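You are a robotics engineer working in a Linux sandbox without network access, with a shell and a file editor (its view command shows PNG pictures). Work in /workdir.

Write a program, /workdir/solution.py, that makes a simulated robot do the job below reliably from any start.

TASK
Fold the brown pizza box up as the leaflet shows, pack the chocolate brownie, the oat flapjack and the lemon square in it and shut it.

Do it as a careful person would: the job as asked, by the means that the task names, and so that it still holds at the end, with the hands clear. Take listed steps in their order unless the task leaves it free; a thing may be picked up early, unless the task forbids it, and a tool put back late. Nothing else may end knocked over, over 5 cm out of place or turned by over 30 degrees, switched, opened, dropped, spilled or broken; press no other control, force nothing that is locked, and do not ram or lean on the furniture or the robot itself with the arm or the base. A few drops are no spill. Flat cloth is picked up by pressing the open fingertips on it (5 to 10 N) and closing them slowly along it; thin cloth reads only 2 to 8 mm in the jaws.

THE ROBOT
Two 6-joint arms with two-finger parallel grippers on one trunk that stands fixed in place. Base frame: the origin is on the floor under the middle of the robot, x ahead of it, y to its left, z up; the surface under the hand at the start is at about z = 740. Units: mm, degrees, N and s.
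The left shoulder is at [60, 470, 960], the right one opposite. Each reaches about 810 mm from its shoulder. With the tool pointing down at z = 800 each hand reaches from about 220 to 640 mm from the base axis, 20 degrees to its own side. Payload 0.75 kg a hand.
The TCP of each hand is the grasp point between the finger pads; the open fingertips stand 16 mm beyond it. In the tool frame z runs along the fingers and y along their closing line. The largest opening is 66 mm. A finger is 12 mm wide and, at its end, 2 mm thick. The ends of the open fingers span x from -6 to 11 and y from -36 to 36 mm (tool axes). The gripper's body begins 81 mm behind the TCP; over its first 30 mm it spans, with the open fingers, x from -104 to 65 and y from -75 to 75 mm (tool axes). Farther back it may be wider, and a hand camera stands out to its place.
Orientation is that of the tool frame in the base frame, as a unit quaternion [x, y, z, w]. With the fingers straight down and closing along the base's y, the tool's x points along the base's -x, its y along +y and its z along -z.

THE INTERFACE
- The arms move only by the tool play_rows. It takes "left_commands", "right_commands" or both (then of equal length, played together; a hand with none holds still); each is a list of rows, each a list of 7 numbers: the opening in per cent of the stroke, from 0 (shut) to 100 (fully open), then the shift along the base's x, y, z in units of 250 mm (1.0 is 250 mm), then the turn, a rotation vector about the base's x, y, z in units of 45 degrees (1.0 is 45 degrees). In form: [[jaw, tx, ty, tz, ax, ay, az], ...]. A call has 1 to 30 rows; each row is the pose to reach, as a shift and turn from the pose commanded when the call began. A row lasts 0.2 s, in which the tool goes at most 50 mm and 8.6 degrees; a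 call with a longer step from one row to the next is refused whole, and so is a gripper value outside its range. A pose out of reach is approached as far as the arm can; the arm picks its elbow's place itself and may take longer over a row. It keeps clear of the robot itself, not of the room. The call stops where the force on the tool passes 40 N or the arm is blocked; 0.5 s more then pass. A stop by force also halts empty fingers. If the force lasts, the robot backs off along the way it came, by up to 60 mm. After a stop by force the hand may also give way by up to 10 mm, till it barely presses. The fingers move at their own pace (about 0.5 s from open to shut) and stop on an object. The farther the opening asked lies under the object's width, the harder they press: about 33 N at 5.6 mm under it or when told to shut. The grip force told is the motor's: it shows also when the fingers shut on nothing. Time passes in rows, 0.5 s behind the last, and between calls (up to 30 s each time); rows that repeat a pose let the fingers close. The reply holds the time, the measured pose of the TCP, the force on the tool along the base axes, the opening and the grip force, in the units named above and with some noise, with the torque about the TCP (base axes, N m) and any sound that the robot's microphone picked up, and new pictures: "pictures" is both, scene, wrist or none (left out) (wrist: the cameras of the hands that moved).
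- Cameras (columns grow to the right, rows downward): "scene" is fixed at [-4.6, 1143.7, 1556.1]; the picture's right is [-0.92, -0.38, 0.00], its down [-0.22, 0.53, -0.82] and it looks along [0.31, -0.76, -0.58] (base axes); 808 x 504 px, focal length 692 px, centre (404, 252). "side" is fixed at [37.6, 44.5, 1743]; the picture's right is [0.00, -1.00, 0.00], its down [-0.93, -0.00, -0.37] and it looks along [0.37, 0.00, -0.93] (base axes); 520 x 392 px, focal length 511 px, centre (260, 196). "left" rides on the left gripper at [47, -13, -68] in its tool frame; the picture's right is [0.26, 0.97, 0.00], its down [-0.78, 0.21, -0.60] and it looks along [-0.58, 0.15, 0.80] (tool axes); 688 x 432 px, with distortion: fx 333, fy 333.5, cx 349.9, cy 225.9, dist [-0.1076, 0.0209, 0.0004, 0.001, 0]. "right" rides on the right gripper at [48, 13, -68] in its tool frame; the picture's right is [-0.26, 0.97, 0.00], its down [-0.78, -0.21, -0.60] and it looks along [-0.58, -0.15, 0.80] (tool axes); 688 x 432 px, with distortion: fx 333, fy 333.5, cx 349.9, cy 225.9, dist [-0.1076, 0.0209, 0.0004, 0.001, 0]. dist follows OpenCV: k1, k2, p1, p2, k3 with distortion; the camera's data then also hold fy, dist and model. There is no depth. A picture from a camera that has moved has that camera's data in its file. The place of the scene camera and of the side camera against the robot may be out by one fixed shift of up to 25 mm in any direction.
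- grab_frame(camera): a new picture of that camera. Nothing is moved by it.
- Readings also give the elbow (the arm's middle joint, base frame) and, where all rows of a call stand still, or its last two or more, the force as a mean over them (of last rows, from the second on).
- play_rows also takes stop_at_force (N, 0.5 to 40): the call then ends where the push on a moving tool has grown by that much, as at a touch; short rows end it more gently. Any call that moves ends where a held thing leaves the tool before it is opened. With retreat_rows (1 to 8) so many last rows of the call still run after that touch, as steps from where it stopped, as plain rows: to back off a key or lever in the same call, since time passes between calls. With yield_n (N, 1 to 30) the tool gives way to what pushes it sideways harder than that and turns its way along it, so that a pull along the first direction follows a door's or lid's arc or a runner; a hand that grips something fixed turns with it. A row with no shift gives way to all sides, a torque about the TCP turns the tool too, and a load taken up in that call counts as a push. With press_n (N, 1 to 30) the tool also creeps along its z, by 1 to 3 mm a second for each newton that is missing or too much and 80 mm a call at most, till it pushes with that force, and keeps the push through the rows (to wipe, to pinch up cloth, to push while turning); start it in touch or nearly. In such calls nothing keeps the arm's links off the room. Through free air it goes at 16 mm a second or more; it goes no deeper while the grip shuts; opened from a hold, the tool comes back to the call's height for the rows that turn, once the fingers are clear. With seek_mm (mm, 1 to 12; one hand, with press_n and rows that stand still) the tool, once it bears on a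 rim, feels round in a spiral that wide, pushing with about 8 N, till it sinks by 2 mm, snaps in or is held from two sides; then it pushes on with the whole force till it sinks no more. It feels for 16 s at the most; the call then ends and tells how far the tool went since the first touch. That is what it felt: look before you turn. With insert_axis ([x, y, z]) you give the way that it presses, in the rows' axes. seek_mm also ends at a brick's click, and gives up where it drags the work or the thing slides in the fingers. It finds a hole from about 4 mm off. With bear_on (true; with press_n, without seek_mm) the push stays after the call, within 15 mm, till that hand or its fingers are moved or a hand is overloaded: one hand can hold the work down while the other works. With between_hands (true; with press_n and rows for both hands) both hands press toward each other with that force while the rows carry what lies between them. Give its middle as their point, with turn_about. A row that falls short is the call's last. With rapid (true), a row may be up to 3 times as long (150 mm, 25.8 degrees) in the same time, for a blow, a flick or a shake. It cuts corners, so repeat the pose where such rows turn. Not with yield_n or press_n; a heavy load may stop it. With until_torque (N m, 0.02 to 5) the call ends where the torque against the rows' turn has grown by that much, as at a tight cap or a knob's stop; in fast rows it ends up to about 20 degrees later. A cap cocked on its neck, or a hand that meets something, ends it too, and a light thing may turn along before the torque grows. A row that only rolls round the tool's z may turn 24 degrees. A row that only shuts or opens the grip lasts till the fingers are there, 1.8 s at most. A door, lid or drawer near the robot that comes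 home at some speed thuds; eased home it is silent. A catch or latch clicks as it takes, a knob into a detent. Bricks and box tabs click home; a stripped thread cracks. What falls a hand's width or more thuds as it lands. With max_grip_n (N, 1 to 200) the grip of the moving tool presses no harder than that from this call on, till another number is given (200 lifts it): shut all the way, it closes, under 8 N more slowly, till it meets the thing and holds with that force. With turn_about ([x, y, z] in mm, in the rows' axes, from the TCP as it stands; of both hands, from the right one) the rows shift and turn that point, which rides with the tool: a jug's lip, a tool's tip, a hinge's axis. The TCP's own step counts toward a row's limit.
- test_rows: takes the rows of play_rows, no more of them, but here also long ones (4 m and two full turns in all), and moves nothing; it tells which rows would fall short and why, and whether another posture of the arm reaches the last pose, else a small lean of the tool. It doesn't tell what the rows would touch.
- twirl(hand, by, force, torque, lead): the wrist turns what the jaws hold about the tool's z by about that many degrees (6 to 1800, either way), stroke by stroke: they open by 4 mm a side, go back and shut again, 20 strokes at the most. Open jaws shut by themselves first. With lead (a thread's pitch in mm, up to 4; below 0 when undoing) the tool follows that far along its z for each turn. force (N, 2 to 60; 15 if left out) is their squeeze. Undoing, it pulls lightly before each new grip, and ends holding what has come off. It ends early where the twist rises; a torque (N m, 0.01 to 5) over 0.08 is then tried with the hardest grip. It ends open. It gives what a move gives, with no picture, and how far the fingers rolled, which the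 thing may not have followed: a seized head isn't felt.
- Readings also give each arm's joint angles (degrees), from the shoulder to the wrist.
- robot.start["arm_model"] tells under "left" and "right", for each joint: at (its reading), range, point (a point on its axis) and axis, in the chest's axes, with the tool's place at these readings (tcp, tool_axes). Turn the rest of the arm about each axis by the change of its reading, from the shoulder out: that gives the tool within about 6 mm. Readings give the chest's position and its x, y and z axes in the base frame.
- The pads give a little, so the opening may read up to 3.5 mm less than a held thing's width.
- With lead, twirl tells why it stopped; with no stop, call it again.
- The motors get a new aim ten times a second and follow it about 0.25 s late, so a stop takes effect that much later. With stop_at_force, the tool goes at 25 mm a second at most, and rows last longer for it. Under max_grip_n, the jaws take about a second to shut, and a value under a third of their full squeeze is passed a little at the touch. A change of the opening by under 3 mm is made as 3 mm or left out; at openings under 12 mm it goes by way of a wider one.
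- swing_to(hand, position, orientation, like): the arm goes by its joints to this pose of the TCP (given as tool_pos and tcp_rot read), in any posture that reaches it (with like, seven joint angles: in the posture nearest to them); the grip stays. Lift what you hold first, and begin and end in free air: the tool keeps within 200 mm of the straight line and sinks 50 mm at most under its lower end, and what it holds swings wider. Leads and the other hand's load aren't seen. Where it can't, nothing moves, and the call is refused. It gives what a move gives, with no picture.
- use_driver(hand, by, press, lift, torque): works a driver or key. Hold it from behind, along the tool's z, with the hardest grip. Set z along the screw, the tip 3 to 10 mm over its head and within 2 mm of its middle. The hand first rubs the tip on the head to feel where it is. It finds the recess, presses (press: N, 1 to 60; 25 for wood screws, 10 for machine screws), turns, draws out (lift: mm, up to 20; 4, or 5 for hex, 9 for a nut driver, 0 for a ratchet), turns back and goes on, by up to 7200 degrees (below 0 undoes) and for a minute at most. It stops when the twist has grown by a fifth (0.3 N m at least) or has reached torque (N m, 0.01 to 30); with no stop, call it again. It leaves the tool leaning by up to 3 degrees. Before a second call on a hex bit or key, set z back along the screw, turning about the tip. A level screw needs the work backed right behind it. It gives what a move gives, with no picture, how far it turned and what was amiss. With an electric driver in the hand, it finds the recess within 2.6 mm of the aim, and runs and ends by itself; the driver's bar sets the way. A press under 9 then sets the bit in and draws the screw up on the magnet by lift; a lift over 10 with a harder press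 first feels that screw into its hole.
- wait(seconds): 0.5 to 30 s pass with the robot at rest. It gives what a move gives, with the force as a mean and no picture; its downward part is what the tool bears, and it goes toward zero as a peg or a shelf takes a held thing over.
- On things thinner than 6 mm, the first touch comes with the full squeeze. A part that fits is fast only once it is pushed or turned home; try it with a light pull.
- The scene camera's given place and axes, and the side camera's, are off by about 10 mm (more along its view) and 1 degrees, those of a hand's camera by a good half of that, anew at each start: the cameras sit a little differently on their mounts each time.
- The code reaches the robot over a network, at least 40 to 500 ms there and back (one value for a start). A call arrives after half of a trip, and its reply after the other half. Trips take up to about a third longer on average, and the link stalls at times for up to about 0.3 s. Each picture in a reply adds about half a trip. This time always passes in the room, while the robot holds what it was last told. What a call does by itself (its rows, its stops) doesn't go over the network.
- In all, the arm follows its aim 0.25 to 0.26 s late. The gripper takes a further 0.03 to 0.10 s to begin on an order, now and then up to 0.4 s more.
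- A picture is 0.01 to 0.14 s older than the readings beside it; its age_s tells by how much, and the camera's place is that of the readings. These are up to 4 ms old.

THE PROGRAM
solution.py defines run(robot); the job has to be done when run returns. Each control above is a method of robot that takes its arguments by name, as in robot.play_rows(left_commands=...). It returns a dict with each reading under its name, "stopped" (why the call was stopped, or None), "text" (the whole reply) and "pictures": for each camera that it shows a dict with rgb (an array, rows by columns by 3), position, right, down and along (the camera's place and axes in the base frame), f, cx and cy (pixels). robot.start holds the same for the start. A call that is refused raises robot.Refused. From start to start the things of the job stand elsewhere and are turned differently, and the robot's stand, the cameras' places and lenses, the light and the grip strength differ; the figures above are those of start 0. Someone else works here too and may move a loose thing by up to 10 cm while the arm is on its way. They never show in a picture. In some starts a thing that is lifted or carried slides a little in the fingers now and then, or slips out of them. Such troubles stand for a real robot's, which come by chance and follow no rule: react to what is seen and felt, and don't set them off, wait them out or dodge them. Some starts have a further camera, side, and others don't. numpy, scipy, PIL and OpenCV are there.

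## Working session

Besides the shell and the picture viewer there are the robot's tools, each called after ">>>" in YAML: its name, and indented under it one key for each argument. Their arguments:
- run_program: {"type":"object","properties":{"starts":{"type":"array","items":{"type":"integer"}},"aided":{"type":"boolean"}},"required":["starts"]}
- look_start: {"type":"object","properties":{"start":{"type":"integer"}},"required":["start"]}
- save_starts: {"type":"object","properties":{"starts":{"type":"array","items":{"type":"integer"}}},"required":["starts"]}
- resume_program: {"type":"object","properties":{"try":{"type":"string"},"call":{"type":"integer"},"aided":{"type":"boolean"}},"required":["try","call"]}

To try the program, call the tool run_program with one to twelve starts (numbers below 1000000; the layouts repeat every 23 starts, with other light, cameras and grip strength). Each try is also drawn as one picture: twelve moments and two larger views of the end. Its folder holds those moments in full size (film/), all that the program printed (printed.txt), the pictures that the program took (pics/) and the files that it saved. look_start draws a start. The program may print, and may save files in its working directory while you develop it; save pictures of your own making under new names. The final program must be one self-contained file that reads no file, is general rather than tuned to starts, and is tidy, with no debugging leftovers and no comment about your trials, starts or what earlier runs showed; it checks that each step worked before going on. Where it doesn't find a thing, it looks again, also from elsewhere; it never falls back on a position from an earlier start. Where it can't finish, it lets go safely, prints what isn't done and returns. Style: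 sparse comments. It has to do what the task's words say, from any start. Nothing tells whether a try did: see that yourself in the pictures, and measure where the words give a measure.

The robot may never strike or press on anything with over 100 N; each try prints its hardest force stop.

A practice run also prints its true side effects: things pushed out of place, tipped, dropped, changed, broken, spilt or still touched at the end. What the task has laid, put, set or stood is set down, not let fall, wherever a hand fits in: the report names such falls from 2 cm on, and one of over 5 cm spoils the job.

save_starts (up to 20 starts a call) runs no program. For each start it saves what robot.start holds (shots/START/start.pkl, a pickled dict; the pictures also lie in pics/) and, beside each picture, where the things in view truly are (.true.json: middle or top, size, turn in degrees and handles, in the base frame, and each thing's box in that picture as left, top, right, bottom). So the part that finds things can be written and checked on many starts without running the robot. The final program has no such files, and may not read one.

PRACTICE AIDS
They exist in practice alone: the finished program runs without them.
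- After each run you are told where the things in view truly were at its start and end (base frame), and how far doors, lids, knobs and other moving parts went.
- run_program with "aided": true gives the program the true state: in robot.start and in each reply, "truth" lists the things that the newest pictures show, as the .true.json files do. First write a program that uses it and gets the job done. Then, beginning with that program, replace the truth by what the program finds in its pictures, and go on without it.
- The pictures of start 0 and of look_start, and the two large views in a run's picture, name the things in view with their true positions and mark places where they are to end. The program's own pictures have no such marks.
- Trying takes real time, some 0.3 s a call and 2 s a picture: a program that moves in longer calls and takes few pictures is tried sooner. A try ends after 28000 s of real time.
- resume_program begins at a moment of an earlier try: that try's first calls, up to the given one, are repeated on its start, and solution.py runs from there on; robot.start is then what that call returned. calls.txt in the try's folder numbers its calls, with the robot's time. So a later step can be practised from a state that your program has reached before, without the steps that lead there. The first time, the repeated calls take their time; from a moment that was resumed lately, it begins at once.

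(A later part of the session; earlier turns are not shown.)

```bash
cd /workdir; cat src/job.py
```

```text
class Job(Rig):
    def __init__(self, robot):
        super().__init__(robot)
        self.box = self.table = None
        self.unsure, self.cakes = {}, {}

    def fixed_views(self):
        pictures = [self.robot.grab_frame(camera=name)['pictures'][name] for name in self.robot.start['pictures'] if name not in ('left', 'right')]
        return [View(picture, *camera_pose(picture)) for picture in pictures]

    def survey(self):
        """Finds the blank, and learns from its outline where the arms truly are."""
        for arm in self.arms:
            arm.sync()
        for arm in self.arms:
            arm.park()
        for _ in range(3):
            fixed = self.fixed_views()
            box, shots = search(Box(430, 190, 0), fixed, 260, 90), {}
            for arm in self.arms:
                shots[arm] = []
                for i, (toward, aside, roll) in enumerate(GLANCES):
                    target = box(0, (-110, 40, 230)[i % 3] if arm is self.left else -90, 0)
                    if arm is self.right:
                        toward, roll = toward + 10, 0.6 * roll
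                    if arm.gaze(target, arm.facing(target, toward, aside, roll), (250, 300)[i % 2]):
                        shots[arm].append(arm.snap())
                arm.park()
            if self.settle(box, shots):
                self.table = Table(self.box, [arm.view(shot) for arm in shots for shot in shots[arm]])
                return
        raise Trouble('the blank is not seen well enough')

    def settle(self, box, shots):
        for arm in shots:
            arm.error = np.zeros(15)
        for rough in (True, False, True, False):
            sights = {arm: [(shot[0], *seen) for shot in shots[arm] for seen in [sight(box, arm.view(shot), rough)] if seen] for arm in shots}
            if not any(sights.values()):
                break
            box, agreed = calibrate(box, sights)
            if not rough and agreed > 0.8 and all(len(sights[arm]) >= max(6, 0.7 * len(shots[arm])) for arm in shots):
                self.box = box
                return True
        return False

    def update(self, views, guess=None):
        """Brings the box up to date if these views show it; True once they also show the creases that were last worked on."""
        box = recognise(guess or self.box, views, self.unsure)
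        if box:
            shown, found = tally(box, views)
            clear = [name for name in self.unsure for some in [carried(name)] if found[some].sum() > max(7, 0.6 * shown[some].sum())]
            self.box = box.bent({name: self.box.angle[name] for name in self.unsure if name not in clear})
            if len(clear) == len(self.unsure):
                self.unsure = {}
                return True
        return None if box is None else False

    def peek(self, arm):
        """Looks at the box from where the hand is, and from farther off if that doesn't do."""
        view = arm.view()
        if not self.update([view]):
            p, R = arm.aim()
            self.look(arm, view)
            arm.go(p, R)

    def look(self, arm, *views):
        """Looks at the box from one side after another till it is made out."""
        placed = False
        for i, (toward, aside, roll) in enumerate(LOOKS):
            spots = [self.box.on(name, PANELS[name].hinge) for name in self.unsure] * 2 + [self.box(0, 30, 0)]
            target = vec(*np.mean(spots, 0)[:2], TABLE)
            if arm.gaze(target, arm.facing(target, toward, aside, roll), 290):
                views = *views[-2:], arm.view()
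            if len(views) > 1:
                seen = self.update(views)
                if seen is None:
                    seen = self.update(views, search(self.box, views, 120, 30))
                if seen:
                    return
                placed |= seen is not None
            if i % 3 == 2 and not placed:
                self.box, views = search(self.box, self.fixed_views(), 160, 45), ()
        if not placed:
            raise Trouble('the box is not found')
        self.unsure = {}

    def persist(self, step, *args):
        """Does a step; after a mishap the hands draw back, look again and take it up from what is then seen."""
        for remaining in (2, 1, 0):
            try:
                return step(*args)
            except Trouble as trouble:
                if not remaining:
                    raise
                print(f'{trouble}; trying again')
                for arm in self.arms:
                    withdraw(arm)
                self.look(self.left)

    def station(self, wish, suits, yaws):
        """The place nearest to the wish that is clear of other things and suits the next step with some room to spare."""
        points, wish = self.box.footprint(), vec(*wish)
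        places = [vec(x, y, yaw) for x in range(350, 560, 10) for y in range(-20, 400, 10) for yaw in yaws]
        for place in sorted(places, key=lambda place: np.linalg.norm((place - wish) * (1, 1, 4))):
            box = self.box.moved(*place)
            if self.table.room(box, points) > 15 and suits(box, 6):
                return box
        raise Trouble('there is no room for the box')

    def route(self, goal):
        """Places through which the box gets to the goal clear of other things."""
        points = self.box.footprint()
        a, b = (vec(box.x, box.y, box.yaw) for box in (self.box, goal))

        def cost(via):
            way = np.r_[np.linspace(a, via, 9)[1:], np.linspace(via, b, 9)[1:]]
            return sum(max(0, 8 - self.table.room(goal.moved(*p), points)) for p in way) + 0.02 * np.abs(via - (a + b) / 2).sum()

        via = min((a + (b - a) * (0.5, 0.5, t) + (x, y, 0) for t in (0.5, 0, 1) for x in range(-60, 61, 20) for y in range(-60, 61, 20)), key=cost)
        return [goal.moved(*via), goal]

    def drag(self, goal):
        """Draws the flat blank along with the fingertips; it can't be turned that way."""
        arm, box = self.left, self.box
        spot = max((vec(x, y, CARD) for y in (60, 140) for x in (0, 45)), key=lambda p: min(box(*p)[0] - self.table.edge, 70) - 0.1 * p[0] - 0.01 * p[1])
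        hold(arm, box(*spot), either(arm, box.R @ frame(-Z, Y), box(*spot), goal(*spot)), 12, jaw=66)
        for place in self.route(goal):
            arm.move((place(*spot), None), point=TIP, speed=8, push=4.5 * unit(place(*spot) - arm.aim(TIP)[0]) - 12 * Z)
        unhold(arm)
        self.box = goal
        self.look(arm)

    def slide(self, goal):
        """Moves the box by one of its side walls."""
        arm, box = self.left, self.box
        side = -1 if box.angle['left side'] > 45 else 1
        way = [box] + self.route(goal)
        spot, outside = vec(84 * side, 0, 14), vec(93 * side, 0, 14)
        Q = max((turn(axis, lean) @ frame(-Z, s * X) for axis, lean in ((X, 0), (X, -10), (X, -20)) for s in (1, -1)),
                key=lambda Q: min(8, arm.ease([(b(*spot) - b.R @ Q @ TIP, b.R @ Q) for b in way])) - Q[2, 2])
        arm.go(box(*outside) + 76 * Z, box.R @ Q, point=TIP, jaw=44)
        arm.move((box(*outside), None), point=TIP, speed=15)
        arm.move((box(*spot), None, ORIGIN, 0), point=TIP, speed=3, max_grip_n=20, rest=2)
        arm.move(*[(b(*spot), b.R @ Q) for b in way[1:]], point=TIP, speed=15, rate=3, rest=1)
        arm.move((goal(*outside), None, ORIGIN, 40), point=TIP, speed=3)
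        arm.move((goal(*outside) + 100 * Z, None), point=TIP, speed=20)
        self.box = goal
        self.look(arm)

    def place(self, wish, suits, near=30):
        """Has the box stand where the next step can be done."""
        goal = self.station(wish, suits, (0, -10, 10, -20, 20))
        for _ in range(4):
            box = self.box
            if np.hypot(box.x - goal.x, box.y - goal.y) < near and abs(box.yaw - goal.yaw) < near / 4 and suits(box, 0):
                return
            self.slide(box.moved(goal.x, goal.y, goal.yaw))
        raise Trouble('the box cannot be moved')

    def foldable(self, box, name, spare, drift=0):
        """Whether the left hand can work on this panel, also after its strokes have shifted the box by drift."""
        shifted = box.moved(*box(*(-drift * PANELS[name].out))[:2], box.yaw)
        for box in (box, shifted)[:2 if drift else 1]:
            if box.x < max(self.table.edge + 70, 372) + spare:
                return False
            crease = Crease(self.left, box, name)
            outer = crease.spot(-crease.length - 12)
            if (crease.room < 3 + spare / 2 or outer[0] < self.table.edge + 8 + spare
                    or crease.spot(-20)[0] < 278 + spare or self.table.room(box, box.local(outer)[None]) < 12 + spare):
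                return False
        return True

    def fold(self, name, enough, tilt, jaw=None, wish=None):
        """Raises a panel and creases it till it stays at enough degrees."""
        crease, tries, late = None, 0, 0
        for _ in range(18):
            angle = self.box.angle[name]
            if angle >= enough:
                return
            movable = max(self.box.angle['left side'], self.box.angle['right side']) > 45
            if movable and not self.foldable(self.box, name, -3):
                self.place(wish, lambda box, spare: self.foldable(box, name, spare, 25))
                crease = None
            if not crease or not crease.suits(self.box):
                crease = Crease(self.left, self.box, name)
                crease.hover()
                self.peek(self.left)
            crease.box = self.box
            if angle > 50 and jaw:
                self.unsure = {name: (50, 110)}
                crease.sweep(jaw, 30)
            else:
                grip, rate = CATCHES[tries % len(CATCHES)] if angle < 4 else (10.5 if angle < 16 else 18, 3.5)
                tries, late = tries + (angle < 4), late + (angle >= 22)
                self.unsure = {name: (0, 84)}
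                if crease.stroke(grip, rate, 40 if jaw or angle < 10 else 30 if angle < 22 else min(13 + 5 * late, 40)):
                    crease.bend(tilt)
            self.peek(self.left)
        raise Trouble(f'the {name} does not come up')

    def first_side(self):
        """The side wall to begin with; the flat blank is dragged till there is one within reach."""
        for _ in range(4):
            for name in SIDES:
                if self.foldable(self.box, name, 0, 20):
                    return name
            wish = self.box.x - 40, self.box.y + 70, 0
            self.drag(self.station(wish, lambda box, spare: self.foldable(box, SIDES[0], 2 * spare, 20), [self.box.yaw]))
        raise Trouble('the blank cannot be moved')

    def sides(self):
        first = max(SIDES, key=self.box.angle.get)
        if self.box.angle[first] < 15:
            first = self.first_side()
        for name in sorted(SIDES, key=lambda name: name != first):
            wish = 400 if name == SIDES[0] else 430, 235, 0
            if name != first:
                self.place(wish, lambda box, spare: self.foldable(box, name, spare, 25), near=60)
            self.fold(name, 76, 44, 22, wish)
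            self.box = self.box.bent({name.replace('side', end + ' ear'): -4 for end in ('front', 'back')})

    def front_anchor(self, box, x):
        return box(x, -165, CARD), box.R @ turn(X, 35) @ frame(-Z, Y)

    def ears(self):
        def suits(box, spare):
            anchors = [(p - R @ TIP + h * Z, R) for x in (-50, 50) for p, R in [self.front_anchor(box, x)] for h in (0, 70)]
            return (self.at_front(box, spare) and self.right.ease(anchors) > 0
                    and all(ear_way(self.left, box, name)[0] > spare / 2 for name in EARS))

        for attempt in range(4):
            todo = [name for name in EARS if self.box.angle[name] < (78 if 'front' in name else 84)]
            if not todo:
                return
            self.place((400, 225, -5), suits, near=40)
            for x in (50, -50):
                names = [name for name in todo if (name == 'right front ear') == (x < 0)]
                if names:
                    hold(self.right, *self.front_anchor(self.box, x))
                    for name in names:
                        self.unsure[name] = -6, 111
                        fold_ear(self.left, self.box, name, 5 + 8 * attempt)
                        self.box = self.box.bent({name: 88})
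                    unhold(self.right, 60)
            withdraw(self.right)
            self.look(self.left)
        raise Trouble('the ears do not stay in')

    def base_anchor(self, box, y=25):
        return box(0, y, CARD), box.R @ turn(X, -27) @ frame(-Z, Y)

    def at_front(self, box, spare):
        """Whether the hands can raise the front wall here."""
        p, R = self.base_anchor(box)
        return (box.x > max(self.table.edge + 85, 372) + spare and self.table.room(box, np.array([(0, -205, 0)])) > spare
                and self.right.ease([pose[:2] for pose in raising(box)[::2]]) > spare / 2 and self.left.ease([(p - R @ TIP, R)]) > 0)

    def front_wall(self):
        for _ in range(4):
            if self.box.angle['front'] > 30:
                return
            if self.box.angle['front'] < 8:
                self.fold('inner', 17, 10, wish=(400, 225, 0))
            self.place((400, 205, 0), self.at_front, near=60)
            box, arm, way = self.box, self.right, raising(self.box)
            hold(self.left, *self.base_anchor(box, -10), 20)
            self.unsure = {'front': (0, 90)}
            arm.go(*way[0][:2], jaw=0)
            arm.move(way[1], speed=12, max_grip_n=200)
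            for k in range(2, len(way), 3):
                arm.move(*way[k:k + 3], speed=5, rest=1)
            self.wait(20)
            arm.move(*[under_front(box, angle) for angle in (85, 70, 55, 40)], front_pose(box, -120, 70, 48), speed=10)
            arm.park()
            unhold(self.left)
            self.look(self.left)
        raise Trouble('the front wall does not come up')

    def wall_top(self):
        for _ in range(3):
            if self.box.angle['top'] > 35:
                return
            self.place((400, 205, 0), lambda box, spare: top_way(self.left, box)[0] > spare / 2, near=150)
            self.unsure = {'front': (20, 80), 'top': (0, 90), 'inner': (0, 60)}
            fold_top(self.left, self.box, 25)
            self.box = self.box.bent({'front': 46, 'top': 50, 'inner': 10})
            self.look(self.left)
        raise Trouble('the wall top does not fold')

    def roll_lean(self, box, spare):
        """The least sideways lean with which the right hand can roll the front wall."""
        return next((side for side in (0, 10, 20, 30) if self.right.ease([pose[:2] for pose in rolling(box, side)[::2]]) > spare / 2), None)

    def double_wall(self):
        for _ in range(4):
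            if self.box.angle['front'] < 76:
                self.roll()
            if self.box.angle['front'] >= 76 and self.latch():
                return
        raise Trouble('the front wall does not lock')

    def roll(self):
        self.place((400, 130, 10), lambda box, spare: self.at_front(box, spare) and self.roll_lean(box, spare) is not None, near=60)
        box, arm = self.box, self.right
        hold(self.left, *self.base_anchor(box), 20)
        way, self.unsure = rolling(box, self.roll_lean(box, 0)), {'front': (30, 93), 'top': (36, 99), 'inner': (0, 120)}
        arm.go(*front_pose(box, -110, 70, 45, 44)[:2], jaw=44)
        arm.move(way[0], speed=15, max_grip_n=200)
        for pose in way[1:]:
            arm.move(pose, speed=4, rate=3, rest=1)
        arm.move((arm.aim()[0] + 70 * Z, None), speed=15)
        arm.park()
        unhold(self.left)
        self.box = box.bent({'front': 90, 'top': 75, 'inner': 100})
        self.look(self.left)

    def latch(self):
        for x, grip in ((0, 14), (0, 200), (46, 20), (-46, 20)):
            pinch_wall(self.left, self.box, x, grip)
            p = self.box(x, -84, 53)
            hold(self.left, p, either(self.left, self.box.R @ frame(-Z, X), p, p + 70 * Z), 24)
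            self.wait(3)
            unhold(self.left, 70)
            if self.clicks >= 2:
                break
        self.box, self.unsure = self.box.bent({'front': 90, 'top': 90, 'inner': 90}), {'front': (30, 93)}
        self.look(self.left)
        return self.clicks >= 2 and self.box.angle['front'] > 84

    def lid_edges(self):
        for name in WINGS:
            self.fold(name, 88, 44, 16, (self.box.x, 150, 0))
        self.fold('flap', 40, 6, wish=(self.box.x, 150, 0))

    def top_anchor(self, box):
        p = box(0, -83, 54)
        return p, either(self.right, box.R @ turn(X, 38) @ frame(-Z, X), p, p + 70 * Z)

    def at_lid(self, box, spare):
        """Whether the hands can raise and shut the lid here."""
        (p, R), (q, S) = self.top_anchor(box), backstop(box)
        tuck = [(flap_spot(box, 62, 104) - tucking(box) @ tip(32, -1), tucking(box)), (box(0, -56, 51) - tucking(box, 18) @ tip(54, 1), tucking(box, 18))]
        return (box.x > max(self.table.edge + 90, 350) + spare and min(self.right.ease([(p - R @ TIP, R)]), self.right.ease(tuck)) > spare / 2
                and min(lid_way(self.left, box)[0], wing_way(self.left, box)[0]) > spare / 2 and self.left.ease([(q - S @ TIP, S)]) > 0)

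    def back_wall(self):
        for _ in range(4):
            if self.box.angle['back'] > 34:
                return
            self.place((400, 110, 0), self.at_lid, near=80)
            box, arm = self.box, self.left
            hold(self.right, *self.top_anchor(box))
            self.unsure = {'back': (0, 75), 'lid': (-6, 30)}
            if box.angle['back'] < 16:
                lift_lid(arm, box)
                self.box = box.bent({'back': 25})
            else:
                side = push_lid(arm, box, 100)
                self.wait(25)
                p, R = lid_pose(box, 40, side, 25)
                arm.move(*[lid_pose(box, angle, side) for angle in np.linspace(95, 42, 10)], (p, R), (p - 50 * R[:, 2], R), (p - 50 * R[:, 2] + 100 * Z, R))
                self.box = box.bent({'back': 41})
            unhold(self.right)
            self.right.park()
            self.look(arm)
        raise Trouble('the back wall does not come up')

    def find(self, *names):
        """Looks for cakes where they last were, then all over the table; a find has to show from a second side too."""
        missing = list(names)
        known = [self.cakes[name].p for name in names if name in self.cakes]
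        for attempt, place in enumerate(known * 2 + [*HAUNTS, self.box(0, 0, 0)] * 2):
            arm = self.left if place[1] > min(self.box.y - 90, 0) else self.right
            arm.other().park()
            if not arm.gaze(place, arm.facing(place, 10, 0, (0, 40, -40)[attempt % 3]), 270):
                continue
            view = arm.view()
            for cake in filter(None, [spot(view, name, place, 170, self.box) for name in missing]):
                for aside, roll in ((15, 30), (-15, -30), (0, 70)):
                    seen = arm.gaze(cake.p, arm.facing(cake.p, 5, aside, roll), 230) and spot(arm.view(), cake.name, cake.p, 12, self.box)
                    if seen and np.linalg.norm(seen.p[:2] - cake.p[:2]) < 10:
                        self.cakes[cake.name] = seen
                        missing.remove(cake.name)
                        break
            if not missing:
                return
        raise Trouble(f'the {missing[0]} is not found')

    def carry(self, cake, goal, grasp, swing):
        """Takes a cake to the goal, unless it turns out to lie elsewhere than planned for."""
        arm, jaw = grasp.arm, min(66, grasp.width + 20)
        arm.other().park()
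        p, R = grasp_pose(grasp, cake.p)
        arm.go(p + R @ HOVER, R, jaw=66)
        arm.move((p + R @ HOVER, R), rest=1)
        seen = spot(arm.view(), cake.name, cake.p, 12, self.box)
        twist = seen and (seen.yaw - cake.yaw + 45) % 90 - 45
        if not seen or np.linalg.norm(seen.p[:2] - cake.p[:2]) > 8 or abs(twist) > 8:
            return
        grasp, swing = grasp._replace(heading=grasp.heading + twist), swing - twist
        p, R = grasp_pose(grasp, seen.p)
        arm.move((p - 30 * R[:, 2], R), speed=20, jaw=jaw, rest=1)
        arm.move((p, R), speed=6, rest=1)
        arm.grip(0, rows=9, max_grip_n=GENTLE)
        try:
            arm.laden = True
            way = carriage(self.box, grasp, seen.p, goal, swing)
            for poses, speed in ((way[:1], 12), (way[1:], 22), ([grasp_pose(grasp, goal + 12 * Z, swing)], 14), ([grasp_pose(grasp, goal, swing)], 4)):
                if abs(arm.width() - grasp.width + 3) > 7:
                    raise Trouble(f'the {cake.name} is not in the hand')
                arm.move(*poses, speed=speed, rate=5, rest=1)
        finally:
            arm.laden = False
        self.cakes[cake.name] = Cake(cake.name, goal, seen.yaw + swing)
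        arm.grip(grasp.width + 12, rows=4)
        p, R = arm.aim()
        arm.move((p + 30 * Z, R), speed=10)
        arm.move((p + 55 * Z - 50 * R[:, 2], R), speed=20)

    def pack(self):
        """Where the right hand can't reach far enough into the box, a cake is set down near by and then moved on."""
        self.find(*CAKES)
        self.place((350, 0, 0), lambda box, spare: box.x > max(self.table.edge + 80, 354) + spare, near=25)
        names, far = list(CAKES), 3 * unit(self.box(0, 0, 0) - self.right.points[1])
        for i, name in enumerate(names):
            for _ in range(7):
                self.find(name)
                cake, later = self.cakes[name], [n for n in names[i + 1:] if not self.cakes[n].inside(self.box)]
                if cake.inside(self.box) and (not later or packing(self.arms, self.box, self.cakes, later)):
                    break
                plan = packing(self.arms, self.box, self.cakes, [name] + later) or packing(self.arms, self.box, self.cakes, [name], far)
                if cake.inside(self.box) and (not plan or np.linalg.norm(plan[0] - cake.p) < 15):
                    break
                if not plan:
                    raise Trouble(f'the {name} is out of reach')
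                self.carry(cake, *plan)
                self.right.park()
                self.look(self.left)
            else:
                raise Trouble(f'the {name} does not get into the box')

    def shut(self):
        for _ in range(4):
            angle = self.box.angle['back'] + self.box.angle['lid']
            if angle > 174:
                return
            if angle > 162:
                self.press_lid()
            else:
                self.tuck_lid()
        raise Trouble('the lid does not stay shut')

    def press_lid(self):
        arm, p = self.left, self.box(0, -60, 52)
        self.unsure = {'back': (20, 90), 'lid': (0, 96)}
        arm.go(p + 90 * Z, either(arm, self.box.R @ frame(-Z, X), p, p + 90 * Z), point=TIP, jaw=0)
        arm.move((p + 45 * Z, None), point=TIP, speed=15)
        sink(arm, p, TIP)
        self.wait(30)
        unhold(arm)
        self.box = self.box.bent({'back': 88, 'lid': 90})
        self.look(arm)

    def tuck_lid(self):
        self.place((400, 110, 0), self.at_lid, near=150)
        box, left, right = self.box, self.left, self.right
        hold(right, *self.top_anchor(box))
        self.unsure = {'back': (20, 90), 'lid': (0, 96)}
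        push_lid(left, box, 148)
        p, R = right.pose()
        right.move((p, R), (p - 15 * R[:, 2], R), speed=5)
        right.move((box(0, -135, 95), R), point=TIP)
        low, high, flap = tip(32, -1), tip(32, 1), box.angle['flap']
        right.go(flap_spot(box, 58, flap, 45) - 30 * box.R @ Y, tucking(box), point=low, jaw=32)
        right.move((flap_spot(box, 58, flap, 12), None), point=low, speed=15)
        right.move((flap_spot(box, 58, flap), None), (flap_spot(box, 62, flap + 4), None, -2 * Z), point=low, speed=5, rest=1)
        p, R = backstop(box)
        left.move((left.aim(TIP)[0] + 50 * Z, None), point=TIP, speed=15)
        left.go(box(0, 125, 150), either(left, R, p, p + 150 * Z), point=TIP)
        left.move((box(0, 110, 12), None), point=TIP, speed=20)
        left.move((p + 4 * Z, None), (p, None), (p, None, -20 * Z), point=TIP, speed=5, rest=1)
        force, back = 0.0, box.R @ Y
        for lid, angle in [(62, a) for a in np.linspace(flap + 14, 103, 5)] + [(62, 103)] * 2 + [(lid, 103) for lid in (66, 70, 74, 76, 78)]:
            goal = flap_spot(box, lid, angle)
            right.move((goal, None), point=low, push=(force + 4 * (angle - flap) / (103 - flap)) * back - 2 * Z, speed=5, rest=1)
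            force = np.clip(force + 0.25 * (goal - right.at(low)) @ back, -2, 9)
        p = right.at(high)
        for lean, jaw in ((30, 32), (22, 40), (18, 54)):
            right.move((p - tucking(box, lean) @ tip(jaw, 1), tucking(box, lean), -2 * Z, jaw), speed=4, rate=3, rest=1)
        p = box(0, -56, 54)
        sink(right, p, tip(54, 1))
        self.wait(25)
        right.move((p, None), (p + 15 * Z, None), point=tip(54, 1), speed=5)
        right.move((p + 110 * Z, None), point=tip(54, 1))
        left.move((left.at(TIP), None), (box(0, 110, 10), None), (box(0, 125, 130), None), point=TIP, speed=12)
        right.park()
        self.box = box.bent({'back': 88, 'lid': 90, 'flap': 90})
        self.look(left)


SIDES = 'left side', 'right side'
WINGS = 'left wing', 'right wing'
EARS = 'left front ear', 'left back ear', 'right back ear', 'right front ear'
CATCHES = [(10.5, 2), (17, 4), (14, 6), (20, 6)]
HAUNTS = [vec(x, y, TABLE) for x, y in ((480, -170), (420, -280), (420, -60), (580, -100), (580, -270), (520, 60), (400, -420))]
LOOKS = [(5, 0, 20), (15, 0, 70), (5, 0, -40), (20, 20, 20), (15, -20, -70), (-10, 0, 0), (25, 0, -10), (0, 20, 85), (0, -20, 40)]
GLANCES = [(0, 0, 0), (25, 0, 0), (-15, 0, 20), (0, 30, 10), (25, 25, 60), (0, 0, 85), (-15, 20, 80), (25, -10, 85),
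           (0, -30, 50), (0, -30, -10), (25, -25, -60), (0, 0, -85), (-15, -20, -80), (25, 10, -85), (0, 30, -50)]
```

```bash
cd /workdir; cat src/core.py src/box.py
```

```text
import re
from collections import namedtuple
from functools import cache
from itertools import combinations, product

import numpy as np
import cv2
from scipy.optimize import least_squares, minimize
from scipy.spatial.transform import Rotation as Rot

X, Y, Z = np.eye(3)
ORIGIN = np.zeros(3)
TABLE = 740.0
JOINTS = [0, 1, 3, 4, 5, 6]
STIFF = np.array([1.2, 4.6, 6.0, 1.2, 2.0, 0.5])


class Trouble(Exception):
    pass


def vec(*a):
    return np.array(a, float)


def unit(v):
    return np.asarray(v, float) / np.linalg.norm(v)


def spin(w):
    return cv2.Rodrigues(np.radians(np.asarray(w, float)))[0]


def turn(axis, deg):
    return spin(unit(axis) * deg)


def rotvec(R):
    return Rot.from_matrix(R).as_rotvec(degrees=True)


def frame(z, y):
    z = unit(z)
    y = unit(y - z * (y @ z))
    return np.c_[np.cross(y, z), y, z]


class Arm:
    def __init__(self, rig, name):
        self.rig, self.name = rig, name
        start = rig.robot.start
        m = start['arm_model'][name]
        chest = vec(0, 0, round(start['chest position'][2], -1))
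        self.q0 = np.array(m['at'])[JOINTS]
        self.range = np.array(m['range'])[JOINTS]
        self.points = np.array(m['point'])[JOINTS] + chest
        self.axes = np.array([unit(a) for a in np.array(m['axis'])[JOINTS]])
        self.p0 = np.array(m['tcp']) + chest
        self.R0 = Rot.from_matrix(np.array(m['tool_axes']).T).as_matrix()
        R = Rot.from_quat(start[name + '_tcp_rot']).as_matrix()
        eye, axes = camera_pose(start['pictures'][name])
        self.mount = (eye - start[name + '_tool_pos']) @ R, R.T @ axes
        self.error = np.zeros(15)
        self.jaw, self.laden, self.adrift = 66.0, False, True
        self.slip = np.zeros(6)
        self.push = np.zeros(3)
        self.cmd = self.q = None

    @property
    def offset(self):
        return self.error[:6]

    @property
    def shift(self):
        return self.error[6:9]

    def camera(self, q, error):
        """The camera's true pose, given the errors of the joints, of the shoulder's place and of the camera's mount."""
        p, R, _, _ = self.chain(q + error[:6])
        return p + error[6:9] + R @ (self.mount[0] + error[9:12]), R @ spin(error[12:]) @ self.mount[1]

    def chain(self, q):
        R, t = np.eye(3), np.zeros(3)
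        P, A = np.zeros((6, 3)), np.zeros((6, 3))
        for i in range(6):
            P[i], A[i] = R @ self.points[i] + t, R @ self.axes[i]
            Q = spin(A[i] * (q[i] - self.q0[i]))
            R, t = Q @ R, Q @ (t - P[i]) + P[i]
        return R @ self.p0 + t, R @ self.R0, P, A

    def solve(self, p, R, q):
        q = np.array(q, float)
        for _ in range(30):
            p1, R1, P, A = self.chain(q)
            e = np.r_[p - p1, 3.5 * rotvec(R @ R1.T)]
            if np.abs(e).max() < 0.02:
                break
            J = np.r_[np.cross(A, p1 - P).T * np.pi / 180, 3.5 * A.T]
            d = J.T @ np.linalg.solve(J @ J.T + 0.002 * np.eye(6), e)
            q = np.clip(q + d * min(1, 25 / np.abs(d).max()), *self.range.T)
        return q, np.linalg.norm(e)

    def read(self, reply=None):
        r = reply or self.rig.last
        R = Rot.from_quat(r[self.name + '_tcp_rot']).as_matrix()
        q = np.array(r[self.name + '_joint angles'])[JOINTS]
        return self.solve(np.array(r[self.name + '_tool_pos']), R, q)[0]

    def pose(self):
        p, R, _, _ = self.chain(self.read() + self.offset)
        return p + self.shift, R

    def at(self, point):
        p, R = self.pose()
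        return p + R @ point

    def width(self):
        return self.rig.last[self.name + '_grip_width']

    def force(self):
        return np.array(self.rig.last[self.name + '_force'])

    def squeeze(self):
        return self.rig.last[self.name + '_grasp_force']

    def lead(self, q, slip, push):
        """How far the motors' aims must lie beyond the joints, against weight, friction and a push."""
        p, R, P, A = self.chain(q)
        mass = p - 110 * R[:, 2]
        sag = np.zeros(6)
        sag[1] = (np.cross(A[1], mass - P[1])[2] + np.cross(A[1], P[2] - P[1])[2]) / 800
        sag[2] = np.cross(A[2], mass - P[2])[2] / 600
        friction = vec(0.14, 0.05 + 0.75 * abs(sag[1]), 0.37, 0.2, 0.2, 0.17)
        return sag + friction * slip + self.strain(q, push)

    def strain(self, q, push):
        p, R, P, A = self.chain(q)
        return np.cross(A, p + 16 * R[:, 2] - P) @ push / 1000 / STIFF

    def sync(self):
        """Makes the commanded pose a known one, which after a stop it is only roughly; needs free air."""
        if self.adrift:
            p, R, _, _ = self.chain(self.read())
            p = p + 8 * Z
            self.rig.note(self.rig.robot.swing_to(hand=self.name, position=list(p), orientation=list(Rot.from_matrix(R).as_quat()),
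                                                  like=list(self.rig.last[self.name + '_joint angles'])))
            self.cmd, self.q, self.adrift = (p, R), self.read() + self.offset, False
            self.slip, self.push = np.zeros(6), np.zeros(3)

    def aim(self, point=ORIGIN):
        p, R, _, _ = self.chain(self.q)
        return p + self.shift + R @ point, R

    def spans(self, p, R, spare=0):
        return np.linalg.norm(p - self.shift - 200 * R[:, 2] - self.points[1]) < 603 - spare

    def posture(self, p, R):
        """The joints for a pose, with the elbow up and the wrist not flipped; None if there are none."""
        if not self.spans(p, R):
            return None
        p = p - self.shift
        d = p - 200 * R[:, 2] - self.points[1]
        q = vec(-np.degrees(np.arctan2(d[1], d[0])), 20, 70, 0, 70, 0)
        S = self.chain(q)[1].T @ R
        q[5] = (np.degrees(np.arctan2(S[0, 1] - S[1, 0], S[0, 0] + S[1, 1])) + 180) % 360 - 180
        q, miss = self.solve(p, R, q)
        return q if miss < 0.5 and q[4] > 0 else None

    def ease(self, poses):
        """The least room, in degrees, that the joints have along these poses; below 0 if the arm can't follow."""
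        q = self.posture(*poses[0])
        if q is None:
            return -1
        room = 90
        for p, R in poses:
            q1, miss = self.solve(p - self.shift, R, q)
            if miss > 0.5 or np.abs(q1 - q).max() > 70:
                return -1
            q = q1
            room = min(room, *(q - self.range[:, 0] - 3), *(self.range[:, 1] - q - 3), 2 * q[4] - 16)
        return room

    def go(self, p, R, point=ORIGIN, jaw=None, **options):
        """Goes by the joints, through free air."""
        self.sync()
        q = self.posture(p - R @ point, R)
        if q is None:
            raise Trouble(f'the {self.name} hand cannot reach {p.round()}')
        n = int(np.abs((q - self.q) / (4, 4, 5, 7, 6, 7.5)).max()) + 2
        steps = [(self.q + (q - self.q) * t, ORIGIN, self.jaw if jaw is None else jaw) for t in np.arange(1, n + 1) / n]
        return self.follow(steps, **options)

    def move(self, *goals, speed=35.0, rate=7.0, point=ORIGIN, push=ORIGIN, jaw=None, rest=0, **options):
        """Takes a point of the tool along true poses (p, R[, push[, jaw]]); speed and rate count per row."""
        (p, R), f, q = self.aim(point), self.push, self.q
        jaw = self.jaw if jaw is None else jaw
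        steps = []
        for goal in goals:
            p1, R1 = goal[0], R if goal[1] is None else goal[1]
            f1 = goal[2] if len(goal) > 2 else push
            j0, jaw = jaw, goal[3] if len(goal) > 3 else jaw
            w = rotvec(R1 @ R.T)
            n = int(np.ceil(max(1e-3, np.linalg.norm(p1 - p) / speed, np.linalg.norm(w) / rate, np.linalg.norm(f1 - f) / 3)))
            for t in np.arange(1, n + 1) / n:
                Rt = spin(w * t) @ R
                q, miss = self.solve(p + (p1 - p) * t - Rt @ point - self.shift, Rt, q)
                if miss > 2:
                    raise Trouble(f'the {self.name} hand cannot reach {p1.round()}')
                steps.append((q, f + (f1 - f) * t, j0 + (jaw - j0) * t))
            p, R, f = p1, R1, f1
        return self.follow(steps + steps[-1:] * rest, **options)

    def follow(self, steps, **options):
        poses = []
        for q, push, jaw in steps:
            self.slip = np.clip(self.slip + (q - self.q + self.strain(q, push - self.push)) / 0.15, -1, 1)
            self.q, self.push = q, push
            poses.append((*self.chain(q - self.offset + self.lead(q, self.slip, self.push))[:2], jaw))
        return self.play(poses, **options)

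    def play(self, poses, pictures='none', **options):
        p, R = self.cmd
        rows = []
        for p1, R1, jaw in poses:
            w = rotvec(R1 @ R.T)
            n = int(np.ceil(max(1e-3, np.linalg.norm(p1 - p) / 49, np.linalg.norm(w) / 8.4)))
            rows += [(p + (p1 - p) * k / n, spin(w * k / n) @ R, jaw) for k in range(1, n + 1)]
            p, R = p1, R1
        while rows:
            p, R = self.cmd
            part = rows[:30]
            commands = [[float(np.clip(j / 0.66, 0, 100)), *((a - p) / 250), *(rotvec(B @ R.T) / 45)] for a, B, j in part]
            reply = self.rig.note(self.rig.robot.play_rows(
                **{self.name + '_commands': commands}, pictures=pictures if len(rows) <= 30 else 'none', **options))
            self.cmd, self.jaw, stop = part[-1][:2], part[-1][2], reply['stopped']
            if stop:
                self.adrift = True
                self.other().restore()
            if stop and 'left the tool' in stop and not self.laden:
                self.cmd = self.chain(self.read())[:2]
                return self.play(rows[int(re.search(r'row (\d+)', stop)[1]) - 1:], pictures, **options)
            short = [v for k, v in reply.items() if 'out of reach' in k]
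            if stop or short:
                self.cmd, self.q, self.push, self.adrift = self.chain(self.read())[:2], self.read() + self.offset, ORIGIN, True
                raise Trouble(f'the {self.name} hand was stopped: {stop or short[0]}')
            rows = rows[30:]
        return reply

    def facing(self, p, toward=0, aside=0, roll=0):
        """The tool at p, tipped toward its shoulder and aside; at no roll the camera is on the shoulder's side."""
        out = unit((p - self.points[1]) * (1, 1, 0))
        across = np.cross(Z, out)
        return spin(aside * out - toward * across) @ frame(-Z, across) @ turn(Z, roll)

    def snap(self):
        self.sync()
        reply = self.grip(66, rows=1, pictures='wrist')
        return self.read(), reply['pictures'][self.name]

    def view(self, shot=None):
        q, picture = shot or self.snap()
        return View(picture, *self.camera(q, self.error), self.name)

    def gaze(self, target, R, height):
        """Brings the camera to where the target shows between the fingers, or as near to there as the arm gets."""
        ray = R @ self.mount[1] @ vec(0, -0.25, 1)
        ideal = target + ray * height / min(ray[2], -0.6) - R @ self.mount[0]
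        ideal[2] = max(ideal[2], TABLE + height - 90)
        home = vec(380, 0.55 * self.points[1][1], ideal[2])
        for t in np.arange(0, 1.01, 0.1):
            p = ideal + t * (home - ideal)
            p[0] = np.clip(p[0], 310, 570)
            if self.ease([(p, R)]) > 0:
                self.go(p, R, jaw=66)
                return True
        return False

    def park(self):
        p = vec(340, 0.8 * self.points[1][1], TABLE + 280)
        self.go(p, self.facing(p), jaw=66)

    def other(self):
        return self.rig.left if self is self.rig.right else self.rig.right

    def restore(self):
        """A stop makes both hands' commanded poses the measured ones; this takes up the former one again."""
        aim, self.cmd, self.adrift = self.cmd, self.chain(self.read())[:2], True
        self.play([(*aim, self.jaw)])

    def grip(self, jaw, rows=2, **options):
        return self.play([(*self.cmd, jaw)] * rows, **options)


class Rig:
    def __init__(self, robot):
        self.robot, self.last, self.clicks = robot, robot.start, 0
        self.arms = self.left, self.right = Arm(self, 'left'), Arm(self, 'right')

    def note(self, reply):
        if 'left_tool_pos' in reply:
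            self.last = reply
        self.clicks += sum(line.count('click') for line in reply['text'].splitlines() if line.startswith('heard'))
        return reply

    def wait(self, seconds):
        self.note(self.robot.wait(seconds=seconds))


CARD = 3.0


def blank():
    """Each panel's parent, a point of its crease, its outward direction and its outline, all as the blank lies flat."""
    def both(half):
        return half + [(-x, y) for x, y in half[::-1]]

    parts = {
        'base': (None, (0, 0), (0, 0), both([(84, -89), (84, 89)])),
        'front': ('base', (0, -89), (0, -1), both([(84.3, -137), (84.3, -89)])),
        'top': ('front', (0, -137), (0, -1), both([(81, -144), (81, -137)])),
        'inner': ('top', (0, -144), (0, -1), both([(78, -190.8), (81, -144)])),
        'back': ('base', (0, 89), (0, 1), both([(84, 89), (84, 137)])),
        'lid': ('back', (0, 137), (0, 1), both([(80, 137), (80, 305)])),
        'flap': ('lid', (0, 305), (0, 1), both([(74.3, 305), (63, 344)])),
    }
    for name, s in (('left', -1), ('right', 1)):
        for part, parent, hinge, out, line in (
                (' side', 'base', (84, 0), (1, 0), [(84, -85.7), (132, -85.7), (132, 85.7), (84, 85.7)]),
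                (' tab', 'inner', (46, -190.8), (0, -1), [(30, -193.7), (62, -193.7), (62, -190.8), (30, -190.8)]),
                (' front ear', name + ' side', (108, -85.7), (0, -1), [(87, -145.5), (120, -145.5), (130, -127.5), (130, -85.7), (87, -85.7)]),
                (' back ear', name + ' side', (108, 85.7), (0, 1), [(87, 85.7), (130, 85.7), (130, 119.5), (120.3, 140), (87, 140)]),
                (' wing', 'lid', (80, 221), (1, 0), [(80, 141), (93, 147.4), (106.2, 160.8), (114.2, 175), (119.2, 185.5), (119.2, 282), (80, 297)])):
            parts[name + part] = parent, (s * hinge[0], hinge[1]), (s * out[0], out[1]), [(s * x, y) for x, y in line[::s]]
    return {name: Panel(*part) for name, part in parts.items()}


class Panel:
    def __init__(self, parent, hinge, out, outline):
        self.parent, self.hinge, self.out = parent, vec(*hinge, CARD / 2), vec(*out, 0)
        a = np.array([(*p, 0) for p in outline], float)
        b = np.roll(a, -1, 0)
        sides = np.array([unit(n) for n in np.cross(b - a, Z)])
        self.corners = np.r_[a, a + CARD * Z]
        self.normals, self.levels = np.r_[sides, [Z, -Z]], np.r_[(sides * a).sum(1), CARD, 0]
        # Points along the edges, each with the normals of the cut side and of the face that meet there.
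        rim = [(p + t * (q - p) + CARD * Z * (face > 0), n, face * Z) for p, q, n in zip(a, b, sides) for face in (1, -1)
               for count in [int(np.linalg.norm(q - p) / 5)] for t in (np.arange(count) + 0.5) / max(count, 1)]
        self.rim, self.cut, self.face = np.transpose(rim, (1, 0, 2))


PANELS = blank()


class Box:
    def __init__(self, x, y, yaw, angle=None):
        self.x, self.y, self.yaw = x, y, yaw
        self.angle = dict(angle or dict.fromkeys(PANELS, 0.0))

    @property
    def R(self):
        return turn(Z, self.yaw)

    def __call__(self, *p):
        return vec(self.x, self.y, TABLE) + self.R @ vec(*p)

    def local(self, p):
        return (p - self(0, 0, 0)) @ self.R

    def bent(self, angles):
        return Box(self.x, self.y, self.yaw, {**self.angle, **angles})

    def moved(self, x, y, yaw):
        return Box(x, y, yaw, self.angle)

    def frames(self):
        out = {'base': (self.R, self(0, 0, 0))}
        for name, panel in PANELS.items():
            if panel.parent:
                R, t = out[panel.parent]
                Q = turn(np.cross(panel.out, Z), self.angle[name])
                out[name] = R @ Q, t + R @ (panel.hinge - Q @ panel.hinge)
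        return out

    def on(self, name, p):
        """Where a point of a panel is, given as the blank lies flat."""
        R, t = self.frames()[name]
        return R @ p + t

    def corners(self):
        return [PANELS[name].corners @ R.T + t for name, (R, t) in self.frames().items()]

    def footprint(self):
        """Points of the edges that are near the table, in the box's own axes."""
        points = np.concatenate([self.local(PANELS[name].rim[::3] @ R.T + t) for name, (R, t) in self.frames().items()])
        return points[points[:, 2] < 35]

    def cast(self, eye, points):
        """How far along the rays from the eye to the points each panel is met; 1 is at the point."""
        depths = []
        for name, (R, t) in self.frames().items():
            panel = PANELS[name]
            slope = (points - eye) @ R @ panel.normals.T
            reach = (panel.levels - panel.normals @ ((eye - t) @ R)) / np.where(abs(slope) < 1e-9, 1e-9, slope)
            enter, leave = np.where(slope <= -1e-9, reach, 0).max(1), np.where(slope > -1e-9, reach, 9).min(1)
            depths.append(np.where(enter < leave, enter, np.inf))
        return np.array(depths)

    def contour(self, eye):
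        """The edges that show from the eye: points, outward normals, panels, widths of the cut side, and whether no card is behind."""
        found = []
        for i, (name, (R, t)) in enumerate(self.frames().items()):
            panel = PANELS[name]
            ray = panel.rim - (eye - t) @ R
            a, b = (ray * panel.cut).sum(1)[:, None], (ray * panel.face).sum(1)[:, None]
            normal = (abs(b) * panel.cut + abs(a) * panel.face) / np.hypot(a, b)
            cut = CARD * (a < 0) * abs(a) / np.hypot(a, b)
            found.append(np.c_[panel.rim @ R.T + t, normal @ R.T, np.full(len(ray), i), cut][a[:, 0] * b[:, 0] < 0])
        found = np.concatenate(found)
        P, N, which, cut = found[:, :3], found[:, 3:6], found[:, 6].astype(int), found[:, 7]
        far = np.linalg.norm(P - eye, axis=1)
        own, near, wide = (self.cast(eye, P + d * N) for d in (-0.3, 1.0, 4.0))
        behind = (np.minimum(near, wide).min(0) - 1) * far
        keep = (own.argmin(0) == which) & (behind > 7)
        return (P - 0.3 * cut[:, None] * N)[keep], N[keep], which[keep], cut[keep], np.isinf(behind[keep])


def carried(name):
    """The numbers of the panels that turn with this one."""
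    names = [name]
    for other, panel in PANELS.items():
        if panel.parent in names:
            names.append(other)
    return [list(PANELS).index(n) for n in names]
```

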